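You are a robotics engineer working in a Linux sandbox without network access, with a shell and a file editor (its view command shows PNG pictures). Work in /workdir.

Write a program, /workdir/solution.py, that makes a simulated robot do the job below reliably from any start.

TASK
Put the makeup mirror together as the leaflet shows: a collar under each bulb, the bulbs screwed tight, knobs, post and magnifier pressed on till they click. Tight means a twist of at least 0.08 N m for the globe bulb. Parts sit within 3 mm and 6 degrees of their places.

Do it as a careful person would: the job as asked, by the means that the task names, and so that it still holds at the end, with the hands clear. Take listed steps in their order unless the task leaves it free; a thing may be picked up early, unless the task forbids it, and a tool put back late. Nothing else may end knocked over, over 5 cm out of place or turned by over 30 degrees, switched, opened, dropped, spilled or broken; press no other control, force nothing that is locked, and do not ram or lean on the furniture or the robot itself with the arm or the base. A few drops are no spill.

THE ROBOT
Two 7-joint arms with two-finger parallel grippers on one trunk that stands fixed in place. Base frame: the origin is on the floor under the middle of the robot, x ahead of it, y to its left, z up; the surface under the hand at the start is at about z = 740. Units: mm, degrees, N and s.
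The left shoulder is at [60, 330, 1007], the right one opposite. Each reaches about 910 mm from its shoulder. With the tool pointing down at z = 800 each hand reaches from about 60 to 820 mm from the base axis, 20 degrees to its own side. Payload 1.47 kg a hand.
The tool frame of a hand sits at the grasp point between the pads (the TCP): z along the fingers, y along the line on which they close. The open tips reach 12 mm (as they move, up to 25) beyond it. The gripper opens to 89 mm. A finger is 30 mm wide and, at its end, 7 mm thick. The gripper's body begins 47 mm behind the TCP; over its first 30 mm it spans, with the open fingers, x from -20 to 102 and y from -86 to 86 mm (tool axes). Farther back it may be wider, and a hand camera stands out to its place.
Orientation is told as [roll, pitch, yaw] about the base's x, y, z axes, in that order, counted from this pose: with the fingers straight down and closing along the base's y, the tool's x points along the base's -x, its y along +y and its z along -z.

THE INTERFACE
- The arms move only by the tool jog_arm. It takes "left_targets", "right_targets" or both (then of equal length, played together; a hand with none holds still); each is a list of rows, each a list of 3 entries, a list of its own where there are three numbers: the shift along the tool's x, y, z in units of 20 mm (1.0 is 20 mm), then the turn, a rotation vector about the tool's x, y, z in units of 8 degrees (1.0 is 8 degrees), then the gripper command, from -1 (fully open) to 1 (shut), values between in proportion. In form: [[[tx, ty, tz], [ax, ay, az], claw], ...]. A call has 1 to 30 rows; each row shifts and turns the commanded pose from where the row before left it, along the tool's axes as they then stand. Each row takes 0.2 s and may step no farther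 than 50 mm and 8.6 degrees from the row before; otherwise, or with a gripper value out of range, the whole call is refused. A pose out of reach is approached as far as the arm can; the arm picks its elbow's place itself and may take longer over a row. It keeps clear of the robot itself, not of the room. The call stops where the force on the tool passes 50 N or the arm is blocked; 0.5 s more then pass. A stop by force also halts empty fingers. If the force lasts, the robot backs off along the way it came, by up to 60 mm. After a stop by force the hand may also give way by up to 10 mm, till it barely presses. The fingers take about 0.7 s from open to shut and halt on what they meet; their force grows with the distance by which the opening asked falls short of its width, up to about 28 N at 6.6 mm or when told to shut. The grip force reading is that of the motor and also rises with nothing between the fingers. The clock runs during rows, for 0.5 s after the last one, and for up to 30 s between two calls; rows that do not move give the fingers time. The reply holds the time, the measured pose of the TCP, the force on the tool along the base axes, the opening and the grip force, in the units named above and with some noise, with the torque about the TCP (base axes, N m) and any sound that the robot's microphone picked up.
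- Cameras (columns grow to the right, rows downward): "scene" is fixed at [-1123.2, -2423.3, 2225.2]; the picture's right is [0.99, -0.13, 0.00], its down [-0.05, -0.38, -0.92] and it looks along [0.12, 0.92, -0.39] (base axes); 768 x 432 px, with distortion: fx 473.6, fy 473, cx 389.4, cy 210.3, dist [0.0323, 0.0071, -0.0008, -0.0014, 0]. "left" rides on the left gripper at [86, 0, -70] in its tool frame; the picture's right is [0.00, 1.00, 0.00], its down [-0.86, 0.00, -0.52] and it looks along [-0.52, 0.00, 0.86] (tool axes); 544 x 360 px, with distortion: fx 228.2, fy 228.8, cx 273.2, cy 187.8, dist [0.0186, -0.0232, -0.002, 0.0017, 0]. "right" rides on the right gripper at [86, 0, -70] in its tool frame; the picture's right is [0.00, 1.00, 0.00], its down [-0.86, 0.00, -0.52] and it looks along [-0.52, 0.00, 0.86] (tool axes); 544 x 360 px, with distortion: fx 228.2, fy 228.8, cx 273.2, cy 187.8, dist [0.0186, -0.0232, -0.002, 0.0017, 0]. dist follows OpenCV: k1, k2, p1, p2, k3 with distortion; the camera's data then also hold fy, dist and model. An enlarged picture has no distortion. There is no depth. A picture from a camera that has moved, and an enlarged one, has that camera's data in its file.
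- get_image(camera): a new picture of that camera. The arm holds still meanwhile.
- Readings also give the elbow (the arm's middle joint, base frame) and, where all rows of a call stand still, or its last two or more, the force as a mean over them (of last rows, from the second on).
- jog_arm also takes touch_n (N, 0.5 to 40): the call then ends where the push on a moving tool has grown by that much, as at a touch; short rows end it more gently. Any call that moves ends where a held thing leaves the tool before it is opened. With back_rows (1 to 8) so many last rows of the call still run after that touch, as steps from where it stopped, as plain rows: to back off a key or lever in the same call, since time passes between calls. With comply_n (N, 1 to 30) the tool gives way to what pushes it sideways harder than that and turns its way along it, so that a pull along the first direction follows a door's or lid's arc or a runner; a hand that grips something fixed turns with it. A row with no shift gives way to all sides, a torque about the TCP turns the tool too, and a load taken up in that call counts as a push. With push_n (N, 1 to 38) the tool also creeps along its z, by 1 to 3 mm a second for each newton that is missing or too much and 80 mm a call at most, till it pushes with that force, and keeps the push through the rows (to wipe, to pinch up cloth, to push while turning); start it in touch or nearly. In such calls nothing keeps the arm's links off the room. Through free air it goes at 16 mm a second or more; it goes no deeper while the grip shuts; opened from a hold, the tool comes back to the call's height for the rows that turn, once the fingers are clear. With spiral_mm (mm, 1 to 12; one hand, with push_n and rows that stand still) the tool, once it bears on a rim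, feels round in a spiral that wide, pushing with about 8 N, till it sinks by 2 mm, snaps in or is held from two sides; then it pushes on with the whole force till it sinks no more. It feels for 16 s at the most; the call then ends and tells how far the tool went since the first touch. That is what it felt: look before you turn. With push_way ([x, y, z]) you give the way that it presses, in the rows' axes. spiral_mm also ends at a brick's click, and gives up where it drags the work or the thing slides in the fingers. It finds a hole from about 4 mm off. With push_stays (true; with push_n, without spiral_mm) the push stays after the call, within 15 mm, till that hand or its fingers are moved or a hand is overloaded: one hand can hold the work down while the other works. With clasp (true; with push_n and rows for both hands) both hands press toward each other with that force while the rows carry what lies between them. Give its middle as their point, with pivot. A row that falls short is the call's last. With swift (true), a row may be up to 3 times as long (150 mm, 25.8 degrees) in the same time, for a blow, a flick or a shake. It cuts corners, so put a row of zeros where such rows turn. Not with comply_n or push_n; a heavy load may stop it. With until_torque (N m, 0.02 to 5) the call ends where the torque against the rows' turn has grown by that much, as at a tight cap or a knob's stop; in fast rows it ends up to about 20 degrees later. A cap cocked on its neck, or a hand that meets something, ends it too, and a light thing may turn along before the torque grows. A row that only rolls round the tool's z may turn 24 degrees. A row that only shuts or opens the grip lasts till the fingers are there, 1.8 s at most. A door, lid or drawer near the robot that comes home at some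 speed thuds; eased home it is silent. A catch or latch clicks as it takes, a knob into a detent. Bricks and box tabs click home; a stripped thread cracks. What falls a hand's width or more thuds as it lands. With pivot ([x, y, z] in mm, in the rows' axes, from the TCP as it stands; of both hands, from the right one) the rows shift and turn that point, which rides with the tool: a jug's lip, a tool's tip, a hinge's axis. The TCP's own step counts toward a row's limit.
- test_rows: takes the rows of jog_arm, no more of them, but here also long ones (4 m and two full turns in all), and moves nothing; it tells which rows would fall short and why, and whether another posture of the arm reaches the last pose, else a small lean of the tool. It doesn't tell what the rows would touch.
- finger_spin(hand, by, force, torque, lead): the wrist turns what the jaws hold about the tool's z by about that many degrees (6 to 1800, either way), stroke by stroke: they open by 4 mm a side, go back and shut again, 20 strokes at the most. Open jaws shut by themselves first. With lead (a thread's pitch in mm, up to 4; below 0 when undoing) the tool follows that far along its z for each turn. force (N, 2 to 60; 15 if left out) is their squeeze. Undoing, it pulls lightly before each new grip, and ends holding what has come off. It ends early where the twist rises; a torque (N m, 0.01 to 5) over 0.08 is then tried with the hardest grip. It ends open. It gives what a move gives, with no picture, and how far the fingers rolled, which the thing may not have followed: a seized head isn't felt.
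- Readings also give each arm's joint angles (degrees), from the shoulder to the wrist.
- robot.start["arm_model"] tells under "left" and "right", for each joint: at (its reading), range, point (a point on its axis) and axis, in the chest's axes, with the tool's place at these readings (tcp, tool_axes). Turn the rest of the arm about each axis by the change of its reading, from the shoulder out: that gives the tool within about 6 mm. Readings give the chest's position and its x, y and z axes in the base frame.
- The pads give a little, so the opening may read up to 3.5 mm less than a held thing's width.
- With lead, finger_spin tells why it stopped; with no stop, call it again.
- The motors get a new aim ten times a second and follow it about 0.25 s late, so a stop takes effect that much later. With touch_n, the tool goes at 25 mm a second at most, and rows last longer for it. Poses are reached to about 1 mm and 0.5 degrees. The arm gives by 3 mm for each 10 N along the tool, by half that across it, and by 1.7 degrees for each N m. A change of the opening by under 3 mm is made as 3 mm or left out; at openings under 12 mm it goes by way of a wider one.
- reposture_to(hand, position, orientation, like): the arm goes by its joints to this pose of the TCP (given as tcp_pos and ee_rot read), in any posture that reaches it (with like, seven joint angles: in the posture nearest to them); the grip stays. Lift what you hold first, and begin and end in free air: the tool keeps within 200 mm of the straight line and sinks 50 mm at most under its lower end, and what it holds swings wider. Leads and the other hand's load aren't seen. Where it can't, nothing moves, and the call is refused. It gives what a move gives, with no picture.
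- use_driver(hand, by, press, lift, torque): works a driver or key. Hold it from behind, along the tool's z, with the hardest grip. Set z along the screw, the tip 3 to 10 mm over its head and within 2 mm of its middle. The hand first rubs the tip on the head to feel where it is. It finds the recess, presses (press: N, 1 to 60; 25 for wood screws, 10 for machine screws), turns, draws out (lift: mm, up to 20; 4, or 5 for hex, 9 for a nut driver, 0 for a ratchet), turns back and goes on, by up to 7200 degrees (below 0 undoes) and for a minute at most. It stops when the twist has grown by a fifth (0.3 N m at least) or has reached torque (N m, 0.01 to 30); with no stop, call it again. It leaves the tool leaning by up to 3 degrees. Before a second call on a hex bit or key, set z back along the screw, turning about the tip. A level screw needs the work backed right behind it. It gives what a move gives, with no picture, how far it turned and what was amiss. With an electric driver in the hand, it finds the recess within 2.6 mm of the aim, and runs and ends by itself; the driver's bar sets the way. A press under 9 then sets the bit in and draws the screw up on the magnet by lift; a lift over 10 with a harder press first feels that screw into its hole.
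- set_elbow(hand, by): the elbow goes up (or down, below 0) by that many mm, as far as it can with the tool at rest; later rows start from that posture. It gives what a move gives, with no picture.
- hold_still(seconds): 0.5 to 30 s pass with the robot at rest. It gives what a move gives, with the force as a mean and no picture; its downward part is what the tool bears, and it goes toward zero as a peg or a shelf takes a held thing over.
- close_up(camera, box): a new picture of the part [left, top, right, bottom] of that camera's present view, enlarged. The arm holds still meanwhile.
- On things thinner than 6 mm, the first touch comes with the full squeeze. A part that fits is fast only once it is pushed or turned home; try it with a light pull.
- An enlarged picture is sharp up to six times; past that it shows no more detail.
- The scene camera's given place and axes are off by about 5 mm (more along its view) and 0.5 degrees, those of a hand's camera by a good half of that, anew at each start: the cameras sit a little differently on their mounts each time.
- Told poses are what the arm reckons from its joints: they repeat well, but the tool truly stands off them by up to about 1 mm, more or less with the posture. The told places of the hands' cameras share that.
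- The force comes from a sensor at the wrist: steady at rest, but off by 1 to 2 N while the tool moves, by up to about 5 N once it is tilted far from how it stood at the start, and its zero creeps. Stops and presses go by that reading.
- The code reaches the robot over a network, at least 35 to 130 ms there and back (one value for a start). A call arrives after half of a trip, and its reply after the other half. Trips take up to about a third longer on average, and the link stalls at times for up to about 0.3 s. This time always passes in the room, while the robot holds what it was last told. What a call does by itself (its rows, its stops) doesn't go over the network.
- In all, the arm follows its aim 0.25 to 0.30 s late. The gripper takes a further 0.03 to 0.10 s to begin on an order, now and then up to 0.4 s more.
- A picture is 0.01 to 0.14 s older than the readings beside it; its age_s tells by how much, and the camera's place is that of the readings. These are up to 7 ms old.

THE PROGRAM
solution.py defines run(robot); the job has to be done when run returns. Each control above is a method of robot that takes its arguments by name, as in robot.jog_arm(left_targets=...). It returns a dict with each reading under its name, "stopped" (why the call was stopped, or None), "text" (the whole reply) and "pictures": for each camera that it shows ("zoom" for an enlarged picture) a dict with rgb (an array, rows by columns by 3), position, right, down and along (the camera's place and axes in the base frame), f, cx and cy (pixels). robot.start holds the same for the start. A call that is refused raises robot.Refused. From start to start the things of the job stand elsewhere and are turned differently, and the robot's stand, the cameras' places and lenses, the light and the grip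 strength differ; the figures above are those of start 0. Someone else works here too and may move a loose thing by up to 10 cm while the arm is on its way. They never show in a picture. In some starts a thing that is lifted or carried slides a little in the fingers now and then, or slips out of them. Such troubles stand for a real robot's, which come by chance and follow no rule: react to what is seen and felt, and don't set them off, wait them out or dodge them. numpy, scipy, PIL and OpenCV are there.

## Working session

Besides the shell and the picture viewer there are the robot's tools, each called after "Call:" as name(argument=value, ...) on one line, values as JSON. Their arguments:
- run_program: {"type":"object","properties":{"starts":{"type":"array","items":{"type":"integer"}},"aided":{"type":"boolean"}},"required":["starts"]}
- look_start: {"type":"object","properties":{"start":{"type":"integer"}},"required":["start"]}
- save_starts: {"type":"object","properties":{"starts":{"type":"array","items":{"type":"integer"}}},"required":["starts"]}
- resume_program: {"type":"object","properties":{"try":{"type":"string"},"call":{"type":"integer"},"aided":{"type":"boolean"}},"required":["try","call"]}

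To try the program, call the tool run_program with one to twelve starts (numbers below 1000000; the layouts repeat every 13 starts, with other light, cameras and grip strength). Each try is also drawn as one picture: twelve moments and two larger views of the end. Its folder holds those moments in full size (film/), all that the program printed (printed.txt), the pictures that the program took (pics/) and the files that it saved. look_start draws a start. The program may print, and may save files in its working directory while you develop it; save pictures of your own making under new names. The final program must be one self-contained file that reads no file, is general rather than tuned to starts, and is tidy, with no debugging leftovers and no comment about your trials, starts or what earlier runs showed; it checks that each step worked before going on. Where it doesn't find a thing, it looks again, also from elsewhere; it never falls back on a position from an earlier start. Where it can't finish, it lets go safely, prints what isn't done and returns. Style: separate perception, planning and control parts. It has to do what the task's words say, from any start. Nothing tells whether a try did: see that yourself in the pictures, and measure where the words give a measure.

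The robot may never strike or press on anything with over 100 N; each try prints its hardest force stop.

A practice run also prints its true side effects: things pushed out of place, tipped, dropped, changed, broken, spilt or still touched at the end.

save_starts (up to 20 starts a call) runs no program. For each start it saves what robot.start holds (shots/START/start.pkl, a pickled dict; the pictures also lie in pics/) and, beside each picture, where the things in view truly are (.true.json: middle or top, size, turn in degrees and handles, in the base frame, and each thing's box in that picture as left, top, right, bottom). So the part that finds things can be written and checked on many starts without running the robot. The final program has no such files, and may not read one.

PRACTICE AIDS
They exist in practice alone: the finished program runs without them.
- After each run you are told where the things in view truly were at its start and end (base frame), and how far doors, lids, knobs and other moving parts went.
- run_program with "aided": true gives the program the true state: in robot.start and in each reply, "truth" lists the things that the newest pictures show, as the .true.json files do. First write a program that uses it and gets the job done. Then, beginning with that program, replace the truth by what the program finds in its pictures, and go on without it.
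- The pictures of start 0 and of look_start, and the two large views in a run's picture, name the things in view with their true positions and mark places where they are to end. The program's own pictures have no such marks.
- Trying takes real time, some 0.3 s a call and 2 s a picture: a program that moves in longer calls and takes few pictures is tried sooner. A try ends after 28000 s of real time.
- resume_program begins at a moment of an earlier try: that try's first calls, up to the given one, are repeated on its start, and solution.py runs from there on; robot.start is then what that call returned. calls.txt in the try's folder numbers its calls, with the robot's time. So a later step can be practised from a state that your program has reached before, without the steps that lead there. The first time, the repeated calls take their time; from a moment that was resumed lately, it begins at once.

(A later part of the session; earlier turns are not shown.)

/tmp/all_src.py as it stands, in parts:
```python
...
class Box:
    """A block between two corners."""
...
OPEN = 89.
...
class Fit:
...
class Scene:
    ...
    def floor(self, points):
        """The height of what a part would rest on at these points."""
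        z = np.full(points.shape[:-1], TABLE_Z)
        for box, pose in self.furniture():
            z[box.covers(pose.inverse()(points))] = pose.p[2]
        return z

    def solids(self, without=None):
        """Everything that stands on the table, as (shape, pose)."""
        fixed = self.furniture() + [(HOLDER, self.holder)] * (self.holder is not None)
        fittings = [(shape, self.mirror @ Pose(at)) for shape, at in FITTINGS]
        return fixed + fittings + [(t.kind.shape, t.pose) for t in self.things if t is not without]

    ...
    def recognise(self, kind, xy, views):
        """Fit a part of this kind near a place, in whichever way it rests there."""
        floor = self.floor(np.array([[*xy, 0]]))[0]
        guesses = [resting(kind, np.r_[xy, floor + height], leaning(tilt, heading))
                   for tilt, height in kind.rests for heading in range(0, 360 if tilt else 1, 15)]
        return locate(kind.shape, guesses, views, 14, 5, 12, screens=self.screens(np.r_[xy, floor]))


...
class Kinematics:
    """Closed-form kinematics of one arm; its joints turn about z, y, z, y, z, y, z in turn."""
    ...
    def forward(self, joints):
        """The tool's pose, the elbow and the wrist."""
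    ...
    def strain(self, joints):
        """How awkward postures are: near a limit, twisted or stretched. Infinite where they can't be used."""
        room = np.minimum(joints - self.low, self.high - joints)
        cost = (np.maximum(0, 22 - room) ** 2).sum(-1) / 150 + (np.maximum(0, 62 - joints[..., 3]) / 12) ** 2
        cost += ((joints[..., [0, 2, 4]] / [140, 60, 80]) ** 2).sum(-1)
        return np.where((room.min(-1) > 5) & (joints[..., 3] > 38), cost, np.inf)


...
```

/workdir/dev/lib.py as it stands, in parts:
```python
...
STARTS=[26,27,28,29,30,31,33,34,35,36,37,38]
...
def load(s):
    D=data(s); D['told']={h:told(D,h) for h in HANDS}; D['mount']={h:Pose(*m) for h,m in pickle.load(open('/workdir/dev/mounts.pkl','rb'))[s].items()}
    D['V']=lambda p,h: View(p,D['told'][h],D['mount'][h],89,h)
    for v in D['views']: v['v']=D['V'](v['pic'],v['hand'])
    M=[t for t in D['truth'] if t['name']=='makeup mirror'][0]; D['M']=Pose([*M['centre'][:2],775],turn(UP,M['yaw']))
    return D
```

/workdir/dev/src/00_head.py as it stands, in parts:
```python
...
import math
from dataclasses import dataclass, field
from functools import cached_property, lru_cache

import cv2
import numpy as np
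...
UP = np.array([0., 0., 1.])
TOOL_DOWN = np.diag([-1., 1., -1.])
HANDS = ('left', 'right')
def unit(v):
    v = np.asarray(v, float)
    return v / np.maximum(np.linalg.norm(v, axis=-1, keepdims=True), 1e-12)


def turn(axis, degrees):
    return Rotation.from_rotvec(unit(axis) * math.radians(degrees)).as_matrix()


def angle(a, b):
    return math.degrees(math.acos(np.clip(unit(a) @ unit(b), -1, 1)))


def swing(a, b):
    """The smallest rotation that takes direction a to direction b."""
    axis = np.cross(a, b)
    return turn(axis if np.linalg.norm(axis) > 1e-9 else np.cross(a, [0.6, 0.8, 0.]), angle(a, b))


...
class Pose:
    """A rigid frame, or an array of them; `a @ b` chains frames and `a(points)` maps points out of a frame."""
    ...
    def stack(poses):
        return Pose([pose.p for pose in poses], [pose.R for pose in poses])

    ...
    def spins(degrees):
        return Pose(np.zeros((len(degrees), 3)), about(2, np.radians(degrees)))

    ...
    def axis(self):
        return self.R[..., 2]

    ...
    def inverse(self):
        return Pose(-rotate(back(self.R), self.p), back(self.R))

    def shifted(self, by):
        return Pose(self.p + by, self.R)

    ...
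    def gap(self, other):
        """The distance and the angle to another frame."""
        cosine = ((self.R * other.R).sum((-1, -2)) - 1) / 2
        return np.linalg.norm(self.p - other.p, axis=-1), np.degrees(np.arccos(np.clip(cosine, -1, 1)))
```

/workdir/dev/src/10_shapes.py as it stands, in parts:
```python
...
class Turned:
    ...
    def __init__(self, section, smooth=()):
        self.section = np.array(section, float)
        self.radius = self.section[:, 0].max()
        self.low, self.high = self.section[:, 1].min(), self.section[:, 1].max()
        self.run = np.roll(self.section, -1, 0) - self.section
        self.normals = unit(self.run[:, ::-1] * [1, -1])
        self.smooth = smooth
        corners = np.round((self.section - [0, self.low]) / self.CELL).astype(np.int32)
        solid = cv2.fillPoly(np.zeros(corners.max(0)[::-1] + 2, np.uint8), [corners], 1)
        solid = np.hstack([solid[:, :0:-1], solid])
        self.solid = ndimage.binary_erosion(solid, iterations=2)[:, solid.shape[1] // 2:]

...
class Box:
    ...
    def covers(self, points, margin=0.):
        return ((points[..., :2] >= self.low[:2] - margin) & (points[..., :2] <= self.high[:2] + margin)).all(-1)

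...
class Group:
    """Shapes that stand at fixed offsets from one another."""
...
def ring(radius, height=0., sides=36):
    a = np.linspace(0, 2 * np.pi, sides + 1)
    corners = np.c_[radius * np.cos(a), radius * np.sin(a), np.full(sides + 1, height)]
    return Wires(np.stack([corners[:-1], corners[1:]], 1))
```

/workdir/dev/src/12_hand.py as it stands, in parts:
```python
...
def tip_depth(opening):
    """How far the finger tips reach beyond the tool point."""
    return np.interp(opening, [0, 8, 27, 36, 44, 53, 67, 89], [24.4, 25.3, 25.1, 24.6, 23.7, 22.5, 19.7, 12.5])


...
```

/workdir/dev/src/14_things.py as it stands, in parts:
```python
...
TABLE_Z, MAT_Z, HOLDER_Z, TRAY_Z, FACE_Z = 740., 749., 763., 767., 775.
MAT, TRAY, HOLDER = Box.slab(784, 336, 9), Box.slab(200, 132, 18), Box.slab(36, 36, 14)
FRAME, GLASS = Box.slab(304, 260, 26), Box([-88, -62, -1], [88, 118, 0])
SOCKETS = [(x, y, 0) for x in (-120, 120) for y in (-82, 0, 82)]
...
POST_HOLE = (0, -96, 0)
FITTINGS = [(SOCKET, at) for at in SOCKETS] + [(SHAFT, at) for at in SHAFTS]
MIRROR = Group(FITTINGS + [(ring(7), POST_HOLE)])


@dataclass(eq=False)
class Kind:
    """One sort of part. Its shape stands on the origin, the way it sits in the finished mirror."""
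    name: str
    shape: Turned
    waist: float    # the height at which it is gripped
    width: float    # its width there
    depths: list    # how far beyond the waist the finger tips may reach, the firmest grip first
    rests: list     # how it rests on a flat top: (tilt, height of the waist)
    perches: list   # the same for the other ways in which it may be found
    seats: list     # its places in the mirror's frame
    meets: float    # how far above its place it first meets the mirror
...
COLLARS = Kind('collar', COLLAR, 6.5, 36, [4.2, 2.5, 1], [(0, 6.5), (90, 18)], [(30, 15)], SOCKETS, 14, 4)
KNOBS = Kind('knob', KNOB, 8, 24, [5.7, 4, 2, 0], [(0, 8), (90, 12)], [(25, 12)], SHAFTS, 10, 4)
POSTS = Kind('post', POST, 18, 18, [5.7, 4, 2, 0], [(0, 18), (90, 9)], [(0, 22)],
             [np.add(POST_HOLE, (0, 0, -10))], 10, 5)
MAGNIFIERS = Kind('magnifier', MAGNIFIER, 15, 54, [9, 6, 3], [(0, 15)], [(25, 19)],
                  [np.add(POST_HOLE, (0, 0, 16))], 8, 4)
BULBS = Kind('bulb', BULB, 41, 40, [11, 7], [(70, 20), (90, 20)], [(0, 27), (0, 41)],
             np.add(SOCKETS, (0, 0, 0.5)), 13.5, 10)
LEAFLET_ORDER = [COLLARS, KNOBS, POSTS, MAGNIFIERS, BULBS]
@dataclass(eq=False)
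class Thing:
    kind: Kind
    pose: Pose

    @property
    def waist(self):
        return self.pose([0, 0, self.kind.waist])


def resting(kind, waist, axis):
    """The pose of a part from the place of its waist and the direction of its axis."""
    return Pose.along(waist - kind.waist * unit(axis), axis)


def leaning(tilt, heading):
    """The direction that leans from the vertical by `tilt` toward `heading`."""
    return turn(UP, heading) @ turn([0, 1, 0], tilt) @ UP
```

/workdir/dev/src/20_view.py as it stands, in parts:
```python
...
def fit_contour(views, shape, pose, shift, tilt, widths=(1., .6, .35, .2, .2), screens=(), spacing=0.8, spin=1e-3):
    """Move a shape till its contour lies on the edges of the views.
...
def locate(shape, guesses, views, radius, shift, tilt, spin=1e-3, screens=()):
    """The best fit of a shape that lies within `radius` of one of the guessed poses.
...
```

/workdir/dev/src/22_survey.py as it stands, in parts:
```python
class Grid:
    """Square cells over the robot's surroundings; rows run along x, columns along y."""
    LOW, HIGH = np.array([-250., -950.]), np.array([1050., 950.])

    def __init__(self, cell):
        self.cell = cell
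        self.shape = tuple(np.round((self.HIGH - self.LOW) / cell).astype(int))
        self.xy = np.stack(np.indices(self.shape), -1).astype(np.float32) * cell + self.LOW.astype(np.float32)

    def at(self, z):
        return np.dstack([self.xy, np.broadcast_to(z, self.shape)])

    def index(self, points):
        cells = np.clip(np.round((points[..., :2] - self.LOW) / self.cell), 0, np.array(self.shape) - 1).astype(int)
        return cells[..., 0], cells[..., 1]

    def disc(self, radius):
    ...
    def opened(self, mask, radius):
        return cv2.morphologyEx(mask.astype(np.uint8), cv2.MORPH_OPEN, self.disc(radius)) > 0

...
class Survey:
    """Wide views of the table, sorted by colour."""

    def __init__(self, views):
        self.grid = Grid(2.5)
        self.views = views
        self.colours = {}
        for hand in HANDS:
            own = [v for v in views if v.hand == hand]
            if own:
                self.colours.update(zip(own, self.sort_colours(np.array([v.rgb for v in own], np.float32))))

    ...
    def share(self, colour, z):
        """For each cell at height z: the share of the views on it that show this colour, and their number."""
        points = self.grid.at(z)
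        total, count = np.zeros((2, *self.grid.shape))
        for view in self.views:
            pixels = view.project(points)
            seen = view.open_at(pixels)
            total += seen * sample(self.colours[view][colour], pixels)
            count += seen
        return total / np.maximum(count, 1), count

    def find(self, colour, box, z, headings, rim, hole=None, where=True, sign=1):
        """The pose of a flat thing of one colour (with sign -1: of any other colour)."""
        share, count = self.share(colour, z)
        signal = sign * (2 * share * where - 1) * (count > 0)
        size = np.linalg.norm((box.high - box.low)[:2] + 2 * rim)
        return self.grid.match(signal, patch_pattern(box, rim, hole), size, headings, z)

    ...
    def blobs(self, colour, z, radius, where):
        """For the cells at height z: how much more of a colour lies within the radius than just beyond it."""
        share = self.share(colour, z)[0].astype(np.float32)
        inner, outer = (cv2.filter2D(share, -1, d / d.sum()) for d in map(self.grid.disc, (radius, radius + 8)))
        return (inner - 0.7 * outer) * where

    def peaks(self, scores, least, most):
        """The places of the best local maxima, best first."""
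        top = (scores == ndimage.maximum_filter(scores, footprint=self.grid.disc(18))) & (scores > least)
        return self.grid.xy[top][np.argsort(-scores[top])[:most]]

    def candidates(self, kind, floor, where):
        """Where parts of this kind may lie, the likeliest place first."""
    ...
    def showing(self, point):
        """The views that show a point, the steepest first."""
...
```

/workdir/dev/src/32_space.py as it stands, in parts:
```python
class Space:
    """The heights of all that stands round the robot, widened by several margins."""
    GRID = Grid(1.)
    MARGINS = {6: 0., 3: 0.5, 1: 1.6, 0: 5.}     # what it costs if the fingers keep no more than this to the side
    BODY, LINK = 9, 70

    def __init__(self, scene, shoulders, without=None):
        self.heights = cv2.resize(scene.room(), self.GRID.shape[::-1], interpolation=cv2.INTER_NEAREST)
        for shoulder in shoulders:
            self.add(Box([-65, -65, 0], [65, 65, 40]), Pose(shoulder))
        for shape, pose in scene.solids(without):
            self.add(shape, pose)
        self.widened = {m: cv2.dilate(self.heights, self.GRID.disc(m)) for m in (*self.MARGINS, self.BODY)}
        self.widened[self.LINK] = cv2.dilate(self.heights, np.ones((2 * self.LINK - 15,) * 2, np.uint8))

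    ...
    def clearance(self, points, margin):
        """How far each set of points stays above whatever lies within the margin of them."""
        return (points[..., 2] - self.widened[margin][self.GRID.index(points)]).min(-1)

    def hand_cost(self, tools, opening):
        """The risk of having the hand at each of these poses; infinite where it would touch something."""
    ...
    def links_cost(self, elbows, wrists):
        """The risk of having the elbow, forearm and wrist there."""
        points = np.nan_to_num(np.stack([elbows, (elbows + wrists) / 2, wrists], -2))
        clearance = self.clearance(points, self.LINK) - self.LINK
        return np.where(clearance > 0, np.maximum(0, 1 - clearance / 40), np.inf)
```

```bash
cd /workdir; cat > dev/src/34_planner.py <<'E'
SPINS = np.arange(0, 360, 15)
HOVER = 55.
FORWARD = turn(UP, 180) @ TOOL_DOWN
PARKING = {'left': Pose([270, 260, 1080], FORWARD), 'right': Pose([270, -300, 1080], FORWARD)}


@dataclass
class Move:
    """A pose for a hand to work at, and the posture in which the arm hovers over it."""
    hand: str
    tool: Pose
    joints: np.ndarray
    opening: float
    cost: float


@dataclass
class Ratings:
    """The cost of each (place, grip, spin) for one hand."""
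    hand: str
    tools: Pose
    cost: np.ndarray
    joints: np.ndarray
    openings: np.ndarray

    def move(self, index):
        return Move(self.hand, self.tools[index], self.joints[index], self.openings[index], self.cost[index])

    def best(self, place, grip):
        return self.move((place, grip, self.cost[place, grip].argmin()))


@dataclass
class Leg:
    """One carry: which thing is taken how, and where it is put."""
    cost: float = np.inf
    thing: Thing = None
    grip: Pose = None
    take: Move = None
    goal: Pose = None
    put: Move = None
    final: bool = False


def pitched(pitch, skew=0):
    """How a part is turned in the hand: upright at pitch 0, its foot toward the camera above 0."""
    return turn([0, 1, 0], pitch) @ turn([1, 0, 0], 180 + skew)


@lru_cache(maxsize=None)
def grips_of(kind):
    """The poses in the hand at which a part may be held, and the risk of each."""
    tip = tip_depth(kind.width)
    patch = np.array([(x, 0, z) for x in (-3, 0, 3) for z in np.linspace(-5, 5, 11)])
    grips, risks = [], []
    for pitch in range(-120, 121, 10):
        for skew in (0, -20, 20, -35, 35) if kind is BULBS and abs(pitch) > 30 else (0,):
            for rank, depth in enumerate(kind.depths):
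                for aside in (0, -5, 5) if kind is BULBS else (0, -9, 9):
                    waist = Pose([aside, 0, tip - depth], pitched(pitch, skew))
                    contact = waist(patch)
                    cover = np.mean((contact[:, 2] < tip) & (np.abs(contact[:, 0]) < 15))
                    hidden = kind in (BULBS, POSTS) and pitch < -5
                    if cover > 0.45:
                        grips.append(waist @ Pose([0, 0, -kind.waist]))
                        risks.append(2.5 * (1 - cover) + 0.25 * rank + 0.04 * abs(aside) + abs(skew) / 15 + hidden)
    return Pose.stack(grips), np.array(risks)


def levelled(pose):
    """The same place and axis, spun so that the y axis is level."""
    side = np.cross(UP, pose.axis)
    side = unit(side if np.linalg.norm(side) > 0.05 else np.cross(pose.axis, [1., 0., 0.]))
    return Pose(pose.p, np.c_[np.cross(side, pose.axis), side, pose.axis])


def approach(tools):
    """The steepest way along which open fingers pass a part on both sides."""
    closing = tools.R[..., 1]
    return unit(UP - closing * closing[..., 2:])


def aligned(tool, grip, goal):
    """The pose nearest to `tool` that brings a part held at `grip` to the goal."""
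    part = tool @ grip
    return tool.turned(swing(part.axis, goal.axis), part.p).shifted(goal.p - part.p)


class Planner:
    """Chooses hands, grips, postures and ways."""
    RESTAGING = 3.

    def __init__(self, scene, kinematics):
        self.scene, self.kinematics = scene, kinematics
        self.failures = []

    def space(self, without=None):
        return Space(self.scene, [k.shoulder for k in self.kinematics.values()], without)

    def postures(self, space, hand, tools, lift=0.):
        """For each tool pose the least cost of the arm, there and lifted, and the lifted posture."""
        kinematics = self.kinematics[hand]
        joints, elbows, wrists = kinematics.postures(tools)
        cost = kinematics.strain(joints) + space.links_cost(elbows, wrists)
        if lift:
            joints = kinematics.postures(tools.shifted(lift * UP))[0]
            cost = np.maximum(cost, kinematics.strain(joints))
        parked = PARKING[HANDS[hand == 'left']].p
        cost[np.linalg.norm((wrists - parked) * [1, 1, 0.3], axis=-1) < 230] = np.inf
        best = np.arange(len(cost)), cost.argmin(1)
        return cost[best], joints[best]

    def rate(self, space, hand, places, grips, width, slacks=((14, 0.), (7, 0.8))):
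        """Rate the hand holding a part at each place, with each grip and at each spin about the part's axis."""
        frames = Pose.stack([levelled(place) for place in places])[:, None, None] @ Pose.spins(SPINS)
        tools = frames @ grips.inverse()[None, :, None]
        tilt = np.degrees(np.arccos(np.clip(-tools.R[..., 2, 2], -1, 1)))
        roll = np.degrees(np.arcsin(np.abs(np.clip(tools.R[..., 2, 1], -1, 1))))
        reach = np.linalg.norm(tools.p - 247 * tools.axis - self.kinematics[hand].shoulder, axis=-1)
        cost = np.where((tilt < 68) & (roll < 32) & (reach < 725), (tilt / 35) ** 2 + (roll / 14) ** 2, np.inf)
        joints, openings = np.zeros(cost.shape + (7,)), np.zeros(cost.shape)
        live = np.isfinite(cost)
        cost[live] += 0.4 * space.hand_cost(tools[live], width)
        live = np.isfinite(cost)
        risks = np.array([space.hand_cost(tools[live], width + slack) + extra for slack, extra in slacks])
        cost[live] += risks.min(0)
        openings[live] = width + np.array(slacks)[risks.argmin(0), 0]
        live = np.isfinite(cost) & (roll > 6)
        cost[live] += space.hand_cost(tools[live].shifted(20 * approach(tools[live])), width + slacks[-1][0])
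        live = np.isfinite(cost)
        strain, joints[live] = self.postures(space, hand, tools[live], HOVER)
        cost[live] += 0.5 * strain
        for failed_hand, failed in self.failures:
            distance, turned = tools.gap(failed)
            cost += 2.5 * ((distance < 40) & (turned < 25) & (failed_hand == hand))
        return Ratings(hand, tools, cost, joints, openings)

    def rate_seat(self, space, hand, kind, seat, grips):
        """Rate putting a part in its seat, which the fingers need not follow quite to the end."""
        ratings = self.rate(space, hand, [seat.shifted(kind.holds * UP), seat], grips, kind.width)
        ratings.cost[0] += 0.6
        return ratings

    def carry(self, kind, seat, things):
        """The best first leg of bringing one of these things to a seat."""
        grips, risks = grips_of(kind)
        offers = []
        for thing in things:
            space = self.space(without=thing)
            for hand in HANDS:
                takes = self.rate(space, hand, [thing.pose], grips, kind.width)
                offers.append((thing, hand, grips, takes.cost[0].min(-1) + risks, takes))
        return self.choose(kind, seat, offers)

    def carry_on(self, thing, hand, grip, seat):
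        """The best place for a thing that is held already."""
        return self.choose(thing.kind, seat, [(thing, hand, Pose.stack([grip]), np.zeros(1), None)])

    def choose(self, kind, seat, offers):
        """Go straight to the seat if that is easy; else weigh it against setting the thing down on the way."""
        space = self.space()
        grips, risks = grips_of(kind)
        ends = {hand: self.rate_seat(space, hand, kind, seat, grips) for hand in HANDS}
        best = Leg()
        for thing, hand, held, costs, takes in offers:
            puts = ends[hand] if takes else self.rate_seat(space, hand, kind, seat, held)
            totals = costs + puts.cost.min(-1)
            depth, i = np.unravel_index(totals.argmin(), totals.shape)
            if totals[depth, i] < best.cost:
                best = Leg(totals[depth, i], thing, held[i], takes and takes.best(0, i), seat, puts.best(depth, i), True)
        offers = sorted((offer for offer in offers if np.isfinite(offer[3].min())), key=lambda offer: offer[3].min())
        for rank, rest in enumerate(kind.rests):
            places = self.rest_places(space, kind, *rest)
            if not offers or not places or best.cost < offers[0][3].min() + self.RESTAGING + 2.5 + 2 * rank:
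                continue
            onward = np.full(len(places), np.inf)
            for hand, puts in ends.items():
                costs = puts.cost.min((0, 2)) + risks
                few = self.few(grips, costs)
                rated = self.rate(space, hand, places, grips[few], kind.width).cost.min(-1) + costs[few]
                onward = np.minimum(onward, rated.min(1) + self.RESTAGING + 2 * rank)
            for thing, hand, held, costs, takes in offers[:2]:
                few = self.few(held, costs)
                puts = self.rate(space, hand, places, held[few], kind.width)
                totals = puts.cost.min(-1) + costs[few] + onward[:, None]
                place, j = np.unravel_index(totals.argmin(), totals.shape)
                if totals[place, j] < best.cost:
                    best = Leg(totals[place, j], thing, held[few[j]], takes and takes.best(0, few[j]),
                               places[place], puts.best(place, j))
        return best

    @staticmethod
    def few(grips, costs):
        """The cheapest grip of each of the cheapest few pitches."""
        order = np.argsort(costs)
        first = np.unique(np.round(grips.axis[order], 2) + 0., axis=0, return_index=True)[1]
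        return order[np.sort(first)[:7]]

    def rest_places(self, space, kind, tilt, height):
        """Poses on free, flat table at which a part can be set down and taken again."""
        xy = np.mgrid[300:720:20, -400:400:20].reshape(2, -1).T
        spots = np.c_[xy, self.scene.floor(np.c_[xy, np.zeros(len(xy))])]
        disc = np.array([r * leaning(90, a) for r in (0, 15, 30, 45, 60) for a in range(0, 360, 20)])
        around = spots[:, None] + disc
        free = (np.abs(space.widened[6][space.GRID.index(around)] - spots[:, 2:]) < 1).all(1) & (spots[:, 2] <= MAT_Z)
        free &= self.scene.table.covers(self.scene.mat.inverse()(around)).all(1)
        chosen = []
        for spot in sorted(spots[free], key=lambda s: math.hypot(s[0] - 420, s[1])):
            if len(chosen) < 8 and all(np.linalg.norm(spot - other) > 70 for other in chosen):
                chosen.append(spot)
        return [resting(kind, spot + height * UP, leaning(tilt, heading))
                for spot in chosen for heading in range(0, 360 if tilt else 1, 30)]

    def press(self, thing):
        """How to press on the top of a part with the tips of the shut fingers."""
        pitches = np.arange(-30, 31, 10)
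        tips = Pose.stack([Pose([15 * np.sign(pitch), 0, tip_depth(0)], pitched(pitch)) for pitch in pitches])
        top, space = thing.pose @ Pose([0, 0, thing.kind.shape.high]), self.space(without=thing)
        moves = []
        for hand in HANDS:
            ratings = self.rate(space, hand, [top.shifted(2 * UP)], tips, 0, slacks=((0, 0.),))
            ratings.cost += np.abs(pitches)[:, None] / 8
            moves += [ratings.best(0, i) for i in range(len(pitches))]
        move = min(moves, key=lambda m: m.cost)
        return replace(move, tool=move.tool.shifted(-2 * UP))

    def screw(self, bulb, seat):
        """Where to grip a bulb, were it seated, for clockwise strokes; and how long a stroke is."""
        waist = Pose([0, 0, tip_depth(BULBS.width) - BULBS.depths[0]])
        grips = Pose.stack([waist @ Pose(R=pitched(pitch)) @ Pose([0, 0, -BULBS.waist]) for pitch in range(-40, 41, 10)])
        space, best, stroke = self.space(without=bulb), Move(None, None, None, 0, np.inf), 0
        for hand in HANDS:
            ratings = self.rate(space, hand, [seat], grips, BULBS.width, slacks=((12, 0.),))
            cost, joints = ratings.cost[0], ratings.joints[0, ..., 3:]
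            smooth = np.abs(np.roll(joints, 1, 1) - joints).max(-1) < 60
            for steps in 8, 6, 4, 2:
                passed = np.array([np.roll(cost, i, 1) for i in range(steps + 1)])
                totals = (passed.mean(0) + passed.max(0)) / 2 + 8 / steps
                totals[~np.all([np.roll(smooth, i, 1) for i in range(steps)], 0)] = np.inf
                grip, spin = np.unravel_index(totals.argmin(), totals.shape)
                if totals[grip, spin] < best.cost:
                    best = replace(ratings.move((0, grip, spin)), cost=totals[grip, spin])
                    stroke = steps * SPINS[1]
        return best, stroke

    def look(self, hand, mount, eye, target):
        """A pose at which the hand's camera is at `eye` and looks at the target."""
        headings, tools = np.array([0, -30, 30, -60, 60, -90, 90]), []
        for heading in headings:
            R = turn(UP, heading) @ FORWARD
            R = swing(R @ mount.axis, np.subtract(target, eye)) @ R
            tools.append(Pose(eye - R @ mount.p, R))
        tools, space = Pose.stack(tools), self.space()
        cost, joints = self.postures(space, hand, tools)
        cost += np.abs(headings) / 15 + space.hand_cost(tools, OPEN)
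        return Move(hand, tools[cost.argmin()], joints[cost.argmin()], OPEN, cost.min())

    def park(self, hand):
        cost, joints = self.postures(self.space(), hand, Pose.stack([PARKING[hand]]))
        return Move(hand, PARKING[hand], joints[0], OPEN, cost[0])

    def routes(self, hand, start, end, body):
        """Free ways between two postures, shortest first, as the postures to pass; `body` outlines the hand."""
        kinematics, space = self.kinematics[hand], self.space()
        stops = []
        for joints in start, end:
            tool = kinematics.forward(joints)[0]
            inward = unit((kinematics.shoulder - tool.p) * [1, 1, 0])
            for rise, back_off in (60, 0), (140, 40), (230, 120):
                options = kinematics.postures(Pose.stack([tool.shifted(rise * UP + back_off * inward)]))[0][0]
                change = np.abs(options - joints).sum(1) / 30 + kinematics.strain(options)
                stops += [options[np.nanargmin(change)]] if np.isfinite(change).any() else []
        homes = Pose.stack([Pose([x, kinematics.shoulder[1] * share, 1020], FORWARD)
                            for x, share in ((450, 0.4), (350, 0.7))])
        stops += [joints for cost, joints in zip(*self.postures(space, hand, homes)) if np.isfinite(cost)]
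        stops = [start, end] + stops

        @lru_cache(maxsize=None)
        def free(a, b):
            steps = 6 + int(np.abs(stops[a] - stops[b]).max() / 2)
            tools, elbows, wrists = kinematics.forward(np.linspace(stops[a], stops[b], steps))
            room = np.minimum(space.clearance(tools(body), space.BODY), 18)
            links = np.isfinite(space.links_cost(elbows, wrists))
            stray = np.linalg.norm(tools.p - np.linspace(tools.p[0], tools.p[-1], steps), axis=1)
            return (room.min() >= min(room[0], room[-1]) - 2 and (links.all() or not links[0]) and
                    stray.max() < 170 and tools.p[:, 2].min() > tools.p[[0, -1], 2].min() - 40)

        ways = [(0, *via, 1) for count in range(4) for via in permutations(range(2, len(stops)), count)]
        for way in sorted(ways, key=lambda w: sum(np.abs(stops[a] - stops[b]).max() + 30 for a, b in zip(w, w[1:]))):
            if all(free(a, b) for a, b in zip(way, way[1:])):
                yield [stops[i] for i in way[1:-1]]


E
python3 - <<'E'
s=open('/workdir/dev/src/00_head.py').read()
s=s.replace("from dataclasses import dataclass, field\n","from dataclasses import dataclass, replace\n").replace("lru_cache\n","lru_cache\nfrom itertools import permutations\n",1)
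open('/workdir/dev/src/00_head.py','w').write(s)

s=open('/workdir/dev/src/22_survey.py').read()
s=s.replace('''    LOW, HIGH = np.array([-250., -950.]), np.array([1050., 950.])

    def __init__(self, cell):
        self.cell = cell
        self.shape = tuple(np.round((self.HIGH - self.LOW) / cell).astype(int))
        self.xy = np.stack(np.indices(self.shape), -1).astype(np.float32) * cell + self.LOW.astype(np.float32)
''','''
    def __init__(self, cell, low, high):
        self.cell, self.low = cell, np.array(low, np.float32)
        self.shape = tuple(np.round((high - self.low) / cell).astype(int))
        self.xy = np.stack(np.indices(self.shape), -1).astype(np.float32) * cell + self.low
''').replace("self.LOW","self.low").replace('''    """Wide views of the table, sorted by colour."""
''','''    """Wide views of the table, sorted by colour."""
    grid = Grid(2.5, (180, -880), (1020, 800))
''').replace("        self.grid = Grid(2.5)\n","")
open('/workdir/dev/src/22_survey.py','w').write(s)

s=open('/workdir/dev/src/32_space.py').read()
s=s.replace("GRID = Grid(1.)","GRID = Grid(1., (-50, -880), (1020, 800))").replace("cv2.resize(scene.room(), self.GRID.shape[::-1], interpolation=cv2.INTER_NEAREST)","scene.room.copy()")
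open('/workdir/dev/src/32_space.py','w').write(s)
s=open('/workdir/dev/src/14_things.py').read()
s=s.replace('''class Thing:
    kind: Kind
    pose: Pose
''','''class Thing:
    kind: Kind
    pose: Pose
    seat: 'Seat' = None
''').replace('''def resting(''','''@dataclass(eq=False)
class Seat:
    """One place in the mirror, the part that stands in it, and whether that part is fast."""
    kind: Kind
    at: np.ndarray
    below: 'Seat' = None    # the seat that has to be finished first
    thing: Thing = None
    done: bool = False


def resting(''').replace("    seat: 'Seat' = None\n","")
open('/workdir/dev/src/14_things.py','w').write(s)
E
cat > dev/src/24_scene.py <<'E'
class Scene:
    """What is known of the table: the room, the mirror, its seats and the parts."""
    COARSE = (3, 2, 1.5, 1, .6, .6)
    FOUND = 0.4     # the least score of a fit that is believed
    WALL_Z, CLUTTER_Z, SIDE_Z = 3000., 1010., 800.

    def __init__(self):
        self.mat = self.table = self.mirror = self.tray = self.holder = self.survey = None
        self.things, self.seats = [], []
        for kind in LEAFLET_ORDER:
            for at in np.array(kind.seats, float):
                below = [seat for seat in self.seats if (seat.at[:2] == at[:2]).all()]
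                self.seats.append(Seat(kind, at, *below))
        x, y = np.moveaxis(Space.GRID.xy, -1, 0)
        self.room = np.select([y > 450, x > 760], [self.WALL_Z, self.CLUTTER_Z], 850.).astype(np.float32)

    def update(self, survey):
        """Take in a new survey; False if it doesn't show the mirror."""
        self.survey = survey
        if self.mat is None:
            self.map_room()
        fit = survey.find('pink', FRAME, FACE_Z, range(0, 360, 3), 15, GLASS)
        if fit.score < 0.5:
            return False
        outline = Group([(FRAME, (0, 0, 0))] + self.landmarks())
        mirror = fit_contour(survey.views, outline, fit.pose, (6, 6, .7), .7, self.COARSE, spacing=1.5, spin=4).pose
        self.shift_mirror(mirror)
        self.find_stands()
        self.find_things()
        return True

    def refined(self, shape, fit):
        return fit_contour(self.survey.views, shape, fit.pose, (6, 6, .1), .01, self.COARSE, spacing=1, spin=4).pose

    def map_room(self):
        """Find the mat, the table's edges, the wall at its left one and the tall things behind the mat."""
        survey, grid = self.survey, self.survey.grid
        self.mat = self.refined(MAT, survey.find('wood', MAT, MAT_Z, range(-130, -49, 2), 25, sign=-1))
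        local = self.mat.inverse()(grid.at(0))
        wood = survey.share('wood', TABLE_Z) > 0.3
        top = local[grid.opened(wood, 15)]
        self.table = Box(np.percentile(top, 0.1, axis=0), np.percentile(top, 99.9, axis=0))
        hidden = (local[..., 1] > MAT.high[1]) & ~wood
        tall = ndimage.binary_dilation(grid.opened(hidden, 45), iterations=10, mask=hidden)
        self.open = self.table.covers(local, 5) & ~tall
        cells = Space.GRID.at(0)
        along = self.mat.inverse()(cells)[..., 0]
        self.room = np.select([along < self.table.low[0] + 5, tall[grid.index(cells)], along > self.table.high[0]],
                              [self.WALL_Z, self.CLUTTER_Z, self.SIDE_Z], TABLE_Z).astype(np.float32)

    def find_stands(self):
        """Find the bulbs' tray and the post's holder."""
        survey, cells = self.survey, self.survey.grid.at(0)
        free = self.open & ~FRAME.covers(self.mirror.inverse()(cells), 2)
        self.tray = self.refined(TRAY, survey.find('dark', TRAY, TRAY_Z, range(0, 180, 3), 12, where=free))
        free &= ~TRAY.covers(self.tray.inverse()(cells), 15)
        spots = [np.r_[xy, HOLDER_Z] for xy in survey.peaks(survey.blobs('dark', HOLDER_Z, 22, free), 0.02, 8)]
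        fits = [locate(HOLDER, [Pose(spot, turn(UP, a)) for a in range(0, 90, 10)], survey.showing(spot), 20,
                       (3, 3, .1), .01, 6) for spot in spots if survey.showing(spot)]
        fit = max(fits, key=lambda f: f.score, default=Fit(None, 0))
        self.holder = fit.pose if fit.score > self.FOUND else None

    def find_things(self):
        """Keep the parts that are fast in the mirror or still in their places, and search for the others."""
        for thing in list(self.things):
            seat = self.seat_of(thing)
            if not (seat and seat.done and (thing.kind is not COLLARS or self.above(seat).thing)):
                views, screens = self.survey.showing(thing.waist), self.screens(thing.waist, thing)
                fit = fit_contour(views, thing.kind.shape, thing.pose, 1, 3, (1, .6, .4), screens, 1.2)
                if fit.score < self.FOUND + 0.05:
                    self.forget(thing)
        floor = self.floor(self.survey.grid.at(0))
        for kind in COLLARS, POSTS, MAGNIFIERS, BULBS, KNOBS:
            if not self.missing(kind):
                continue
            for xy in self.survey.candidates(kind, floor, self.vacant(kind)):
                views = self.survey.showing(np.r_[xy, FACE_Z])
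                if self.missing(kind) and views and self.vacant(kind)[self.survey.grid.index(xy)]:
                    fit = self.recognise(kind, xy, views)
                    note('cand', kind.name, xy, len(views), round(fit.score, 2), fit.pose.p, angle(fit.pose.axis, UP))  # DBG
                    if fit.score > self.FOUND and not (
                            kind is MAGNIFIERS and self.recognise(BULBS, xy, views).score > fit.score):
                        self.add(Thing(kind, fit.pose))

    def recognise(self, kind, xy, views, without=None):
        """Fit a part of this kind near a place, in whichever way it rests there."""
        floor = self.floor(np.array([[*xy, 0]]))[0]
        guesses = [resting(kind, np.r_[xy, floor + height], leaning(tilt, heading))
                   for tilt, height in kind.rests + kind.perches for heading in range(0, 360 if tilt else 1, 15)]
        guesses += [self.place(seat).shifted(kind.holds * share * UP) for seat in self.seats for share in (0, 1)
                    if seat.kind is kind and np.linalg.norm(self.place(seat).p[:2] - xy) < 20]
        return locate(kind.shape, guesses, views, 14, (5, 5, 3), 10, screens=self.screens(np.r_[xy, floor], without))

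    def vacant(self, kind):
        """The cells where a part of this kind that isn't known yet may lie."""
        free, xy = self.open.copy(), self.survey.grid.xy
        spots = [(t.waist, 0.55 * t.kind.width) for t in self.things if t.kind is kind or not self.seat_of(t)]
        if kind is KNOBS:
            spots += [(self.mirror(at), 15) for at in SOCKETS + [POST_HOLE]]
            spots += [(self.holder.p, 24)] if self.holder else []
        for point, radius in spots:
            free &= np.linalg.norm(xy - point[:2], axis=-1) > radius
        return free

    def add(self, thing):
        """Take a part into the scene; if it stands in a seat, say so."""
        self.things.append(thing)
        for seat in self.seats:
            if seat.kind is thing.kind and not seat.thing and self.stands_in(thing, seat):
                seat.thing = thing

    def stands_in(self, thing, seat):
        local = self.place(seat).inverse() @ thing.pose
        return (math.hypot(*local.p[:2]) < 3 and -3 < local.p[2] < thing.kind.holds + 1.5 and
                angle(local.axis, UP) < (15 if thing.kind is BULBS else 8))

    def forget(self, thing):
        self.things.remove(thing)
        seat = self.seat_of(thing)
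        if seat:
            seat.thing, seat.done = None, False

    def missing(self, kind):
        return len(kind.seats) - sum(thing.kind is kind for thing in self.things)

    def loose(self, kind):
        return [thing for thing in self.things if thing.kind is kind and not self.seat_of(thing)]

    def seat_of(self, thing):
        return next((seat for seat in self.seats if seat.thing is thing), None)

    def above(self, seat):
        return next(other for other in self.seats if other.below is seat)

    def place(self, seat, mirror=None):
        return (mirror or self.mirror) @ Pose(seat.at)

    def shift_mirror(self, mirror):
        for seat in self.seats:
            if seat.thing:
                seat.thing.pose = mirror @ self.mirror.inverse() @ seat.thing.pose
        self.mirror = mirror

    def landmarks(self):
        """The uppermost shape at each station of the mirror, with its offset in the mirror's frame."""
        marks = {tuple(at[:2]): (shape, at) for shape, at in FITTINGS + [(HOLE, POST_HOLE)]}
        for seat in self.seats:
            if seat.done:
                marks[tuple(seat.at[:2])] = (seat.kind.shape, seat.at)
        return list(marks.values())

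    def furniture(self):
        return [(box, pose) for box, pose in ((MAT, self.mat), (TRAY, self.tray), (FRAME, self.mirror)) if pose]

    def floor(self, points):
        """The height of what a part would rest on at these points."""
        z = np.full(points.shape[:-1], TABLE_Z)
        for box, pose in self.furniture():
            z[box.covers(pose.inverse()(points))] = pose.p[2]
        return z

    def solids(self, without=None):
        """Everything that stands on the table, as (shape, pose)."""
        solids = self.furniture() + [(t.kind.shape, t.pose) for t in self.things if t is not without]
        solids += [(HOLDER, self.holder)] if self.holder else []
        return solids + [(shape, self.mirror @ Pose(at)) for shape, at in FITTINGS if self.mirror]

    def screens(self, point, without=None):
        """What may hide a thing at this point from a camera."""
        return [(shape, pose) for shape, pose in self.solids(without) if shape is not MAT and
                (shape.covers(pose.inverse()(point), 60) if isinstance(shape, Box) else
                 np.linalg.norm(pose.p - point) < 100)]


E
python3 - <<'E'
s=open('/workdir/dev/src/14_things.py').read()
s=s.replace("MIRROR = Group(FITTINGS + [(ring(7), POST_HOLE)])\n","HOLE = ring(7)\n")
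open('/workdir/dev/src/14_things.py','w').write(s)
s=open('/workdir/dev/src/22_survey.py').read()
s=s.replace('''        """For each cell at height z: the share of the views on it that show this colour, and their number."""''','''        """For each cell at height z: the share of the views on it that show this colour; NaN if there is none."""''')
s=s.replace("        return total / np.maximum(count, 1), count","        return total / np.where(count > 0, count, np.nan)")
s=s.replace('''        share, count = self.share(colour, z)
        signal = sign * (2 * share * where - 1) * (count > 0)''','''        signal = np.nan_to_num(sign * (2 * self.share(colour, z) * where - 1))''')
s=s.replace("self.share(colour, z)[0].astype(np.float32)","np.nan_to_num(self.share(colour, z)).astype(np.float32)")
open('/workdir/dev/src/22_survey.py','w').write(s)
E
cat > dev/src/01_dbg.py <<'E'
import time, pickle, os  # DBG
np.set_printoptions(precision=2, suppress=True, linewidth=200)  # DBG
_T0 = time.time()  # DBG
QUIET = False  # DBG
def note(*a):  # DBG
    if not QUIET: open('log.txt', 'a').write('[%4.0f] ' % (time.time() - _T0) + ' '.join('%.2f' % x if isinstance(x, float) else str(x) for x in a) + '\n')  # DBG
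E
cat > /tmp/t5.py <<'E'
exec(open('/workdir/dev/lib.py').read())
os.chdir('/tmp')
out={}
for s in [int(a) for a in sys.argv[1:]]:
    D=load(s); t=time.time(); S=Survey([v['v'] for v in D['views']]); C=Scene(); C.update(S)
    print(s,{k.name:C.missing(k) for k in LEAFLET_ORDER if C.missing(k)},angle(C.mirror.axis,UP),C.mirror.p-D['M'].p,round(time.time()-t))
    st={k:getattr(C,k) for k in ('mat','mirror','tray','holder')}
    pickle.dump(dict(poses={k:(v.p,v.R) for k,v in st.items() if v},table=(C.table.low,C.table.high),room=C.room,things=[(t.kind.name,t.pose.p,t.pose.R) for t in C.things]),open(f'/tmp/scene{s}.pkl','wb'))
E
python3 /tmp/t5.py 26 27 28 29 30 31 > /tmp/a.txt 2>&1 & python3 /tmp/t5.py 33 34 35 36 37 38; wait; cat /tmp/a.txt
```

```text
33 {'magnifier': 1} 0.275410559002717 [ 0.56  0.18 -0.73] 41
34 {'bulb': 1} 0.20432407686589896 [ 0.65  1.63 -0.66] 38
35 {'post': 1} 0.35201381228338785 [0.32 0.95 0.25] 34
36 {'collar': 1} 0.23286079703734372 [ 0.27 -0.01 -0.88] 30
37 {'post': 1, 'bulb': 1} 0.35682845642096456 [ 1.63  0.23 -0.76] 41
38 {} 0.4447605987597516 [ 0.59  0.3  -1.37] 30
26 {} 0.25669934208531786 [ 0.21 -0.11 -0.24] 33
27 {'magnifier': 1, 'bulb': 1} 0.22195258564345824 [-0.33  0.76 -0.63] 40
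28 {} 0.14405572228864738 [1.49 0.04 1.08] 34
29 {'magnifier': 1, 'bulb': 1} 0.38748511825119497 [ 0.64 -1.2   0.24] 43
30 {'post': 1} 0.1833142938655108 [ 0.93 -0.15 -0.12] 38
31 {'magnifier': 1} 0.317866542862853 [ 0.05 -0.37 -0.87] 35
```

```bash
cd /workdir; cat >> dev/lib.py <<'E'
def scene_of(s):
    d=pickle.load(open(f'/tmp/scene{s}.pkl','rb')); C=Scene(); C.room=d['room']; C.table=Box(*d['table'])
    for k,v in d['poses'].items(): setattr(C,k,Pose(*v))
    K={k.name:k for k in LEAFLET_ORDER}
    for n,p,R in d['things']: C.add(Thing(K[n],Pose(p,R)))
    return C
def kins():
    st=pickle.load(open('/workdir/shots/0/start.pkl','rb')); return {h:Kinematics(st['arm_model'][h],np.array(st['chest position'])) for h in HANDS}
E
cat > /tmp/t6.py <<'E'
exec(open('/workdir/dev/lib.py').read())
os.chdir('/tmp')
def gd(k,g):
    w=g([0,0,k.waist]); return 'p%.0f%s x%.0f d%.0f'%(math.degrees(math.atan2(-g.axis[0],-g.axis[2])),'s%.0f'%math.degrees(math.asin(g.axis[1])) if abs(g.axis[1])>.1 else '',w[0],tip_depth(k.width)-w[2])
for s in [int(a) for a in sys.argv[1:]]:
    C=scene_of(s); P=Planner(C,kins()); t=time.time(); print('==',s)
    for k in LEAFLET_ORDER:
        seats=sorted([x for x in C.seats if x.kind is k],key=lambda x:-min(np.linalg.norm(C.place(x).p-K.shoulder) for K in P.kinematics.values()))
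        out=[]
        for seat in seats:
            o=''
            for n in range(3):
                if not C.loose(k): break
                L=P.carry(k,C.place(seat),C.loose(k))
                if not np.isfinite(L.cost): o+='FAIL'; break
                o+='%s%.1f[%s]%s'%(L.take.hand[0],L.cost,gd(k,L.grip),'' if L.final else '>')
                L.thing.pose=L.goal
                if L.final:
                    seat.thing=L.thing; seat.done=True
                    if k is BULBS: m,st=P.screw(L.thing,L.goal); o+='S%s%.1f/%d/%.0f'%((m.hand or '-')[0],m.cost,st,angle(m.tool.axis,-UP) if m.hand else 0)
                    elif k is not COLLARS: m=P.press(L.thing); o+='P%s%.1f/%.0f'%(m.hand[0],m.cost,angle(m.tool.axis,-UP))
                    break
            out.append(o)
        print(k.name[:3],' | '.join(out))
    print(round(time.time()-t),'s')
E
python3 /tmp/t6.py 26 27 > /tmp/a.txt 2>&1 & python3 /tmp/t6.py 38 35; wait; cat /tmp/a.txt
```

```text
== 38
col r0.2[p-0 x0 d4] | r0.2[p-0 x0 d4] | r0.2[p-0 x0 d4] | r0.9[p-0 x0 d4] | r1.4[p10 x9 d2] | r1.8[p10 x0 d1]
kno r0.0[p-0 x0 d6]Pr0.0/0 | r0.9[p-0 x0 d4]Pr0.0/0
pos r0.4[p-0 x-9 d6]Pr0.0/0
mag r0.0[p-0 x0 d9]Pr0.0/0
bul l1.8[p30 x0 d11]Sr1.0/120/0 | l4.3[p50 x5 d7]Sr1.0/120/0 | l5.5[p80 x0 d11]>r2.2[p40 x0 d11]Sr1.0/120/0 | l7.3[p90 x0 d7]>l2.2[p40 x0 d11]Sl1.1/120/0 | r8.1[p50 x-5 d7]Sl1.1/120/0 | l11.8[p-120s20 x-5 d11]>r2.2[p40 x0 d11]Sr1.2/120/10
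86 s
== 35
col r2.6[p-20 x-9 d1] | r0.4[p-0 x0 d4] | r0.2[p-0 x0 d4] | r0.3[p-0 x0 d4] | r0.2[p-0 x0 d4] | r0.3[p-0 x0 d4]
kno r0.0[p-0 x0 d6]Pr0.0/0 | r0.0[p-0 x0 d6]Pr0.0/0
pos 
mag r0.0[p-0 x0 d9]Pr0.0/0
bul l3.3[p40 x0 d11]Sr2.1/90/30 | r3.7[p40 x0 d11]Sl1.1/120/0 | l5.6[p80 x0 d7]>r2.1[p40 x0 d11]Sr1.0/120/0 | l9.3[p100s-20 x5 d11]>r2.3[p40 x0 d11]Sl1.0/120/0 | l9.7[p90s-20 x0 d7]>l2.3[p40 x0 d11]Sr1.0/120/0 | l10.3[p110s20 x5 d7]>r2.1[p40 x0 d11]Sr1.0/120/0
91 s
== 26
col r3.5[p-30 x-9 d1] | r1.8[p-10 x0 d2] | r0.6[p-0 x0 d4] | r0.3[p-0 x0 d4] | r0.2[p-0 x0 d4] | r1.4[p10 x9 d2]
kno r0.0[p-0 x0 d6]Pr0.0/0 | r0.3[p-0 x0 d6]Pr0.0/0
pos r0.0[p-0 x0 d6]Pr0.0/0
mag r0.0[p-0 x0 d9]Pr0.0/0
bul l1.3[p20 x-5 d11]Sl2.8/60/30 | r2.2[p30 x0 d11]Sl1.2/120/10 | l4.1[p50 x0 d11]Sr1.1/120/10 | l4.2[p60 x0 d11]Sl1.0/120/0 | l7.9[p70s-35 x0 d11]>l2.2[p40 x0 d11]Sr1.0/120/0 | FAIL
69 s
== 27
col r0.3[p-0 x0 d4] | r1.2[p-10 x0 d2] | r0.3[p-0 x0 d4] | r0.3[p-0 x0 d4] | r0.8[p-0 x9 d4] | r1.3[p-0 x-9 d4]
kno r0.7[p-10 x0 d4]Pl0.0/0 | r0.8[p10 x0 d4]Pl0.0/0
pos r0.1[p-0 x0 d6]Pl0.0/0
mag 
bul l1.6[p30 x0 d11]Sl1.0/120/0 | r1.7[p30 x0 d11]Sl1.0/120/0 | l2.1[p30 x0 d11]Sr1.0/120/0 | l3.9[p40 x0 d11]Sl1.1/120/0 | l7.5[p80 x0 d7]>l2.2[p40 x0 d11]Sr1.1/120/0 | 
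75 s
```

```bash
cd /workdir; cat > /tmp/t7.py <<'E'
exec(open('/workdir/dev/lib.py').read())
os.chdir('/tmp')
for s in STARTS:
    C=scene_of(s); P=Planner(C,kins()); out=[]
    for th in C.things:
        k=th.kind; g,r=grips_of(k); sp=P.space(without=th)
        c=min((P.rate(sp,h,[th.pose],g,k.width).cost[0].min(-1)+r).min() for h in HANDS)
        if c>3.5:
            C2=scene_of(s); C2.things=[]; sp=Planner(C2,kins()).space()
            c2=min((P.rate(sp,h,[th.pose],g,k.width).cost[0].min(-1)+r).min() for h in HANDS)
            out.append('%s%s ax%s %.1f alone %.1f'%(k.name,th.waist.round(),th.pose.axis,c,c2))
    print(s,out)
C=scene_of(26); P=Planner(C,kins()); sp=P.space()
im=cv2.applyColorMap(np.clip((sp.heights-735)*2.5,0,255).astype(np.uint8),cv2.COLORMAP_TURBO)[::-1,::-1]
cv2.imwrite('/tmp/z.png',im[:850,150:])
E
python3 /tmp/t7.py
```

```text
26 ['bulb[644. 301. 769.] ax[-0.57 -0.82  0.03] 11.2 alone 2.0', 'bulb[877. 214. 768.] ax[ 0.82 -0.57 -0.05] 4.9 alone 3.6']
27 []
28 []
29 []
30 []
31 []
33 ['knob[585. 242. 783.] ax[-0.08 -0.99 -0.1 ] 6.2 alone 0.0']
34 []
35 ['bulb[758. 244. 770.] ax[-0.68 -0.73  0.04] 11.6 alone 3.3']
36 ['collar[793. -74. 754.] ax[-0.   -0.01  1.  ] inf alone inf', 'bulb[771. 402. 768.] ax[-0.73  0.69 -0.01] 4.5 alone 4.5']
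37 ['bulb[485. 297. 768.] ax[ 0.95  0.32 -0.  ] 3.7 alone 0.3']
38 ['bulb[823. -18. 770.] ax[-1.   -0.08  0.02] inf alone 3.8', 'bulb[846. 106. 770.] ax[ 0.76 -0.65  0.05] 4.2 alone 3.3']
```

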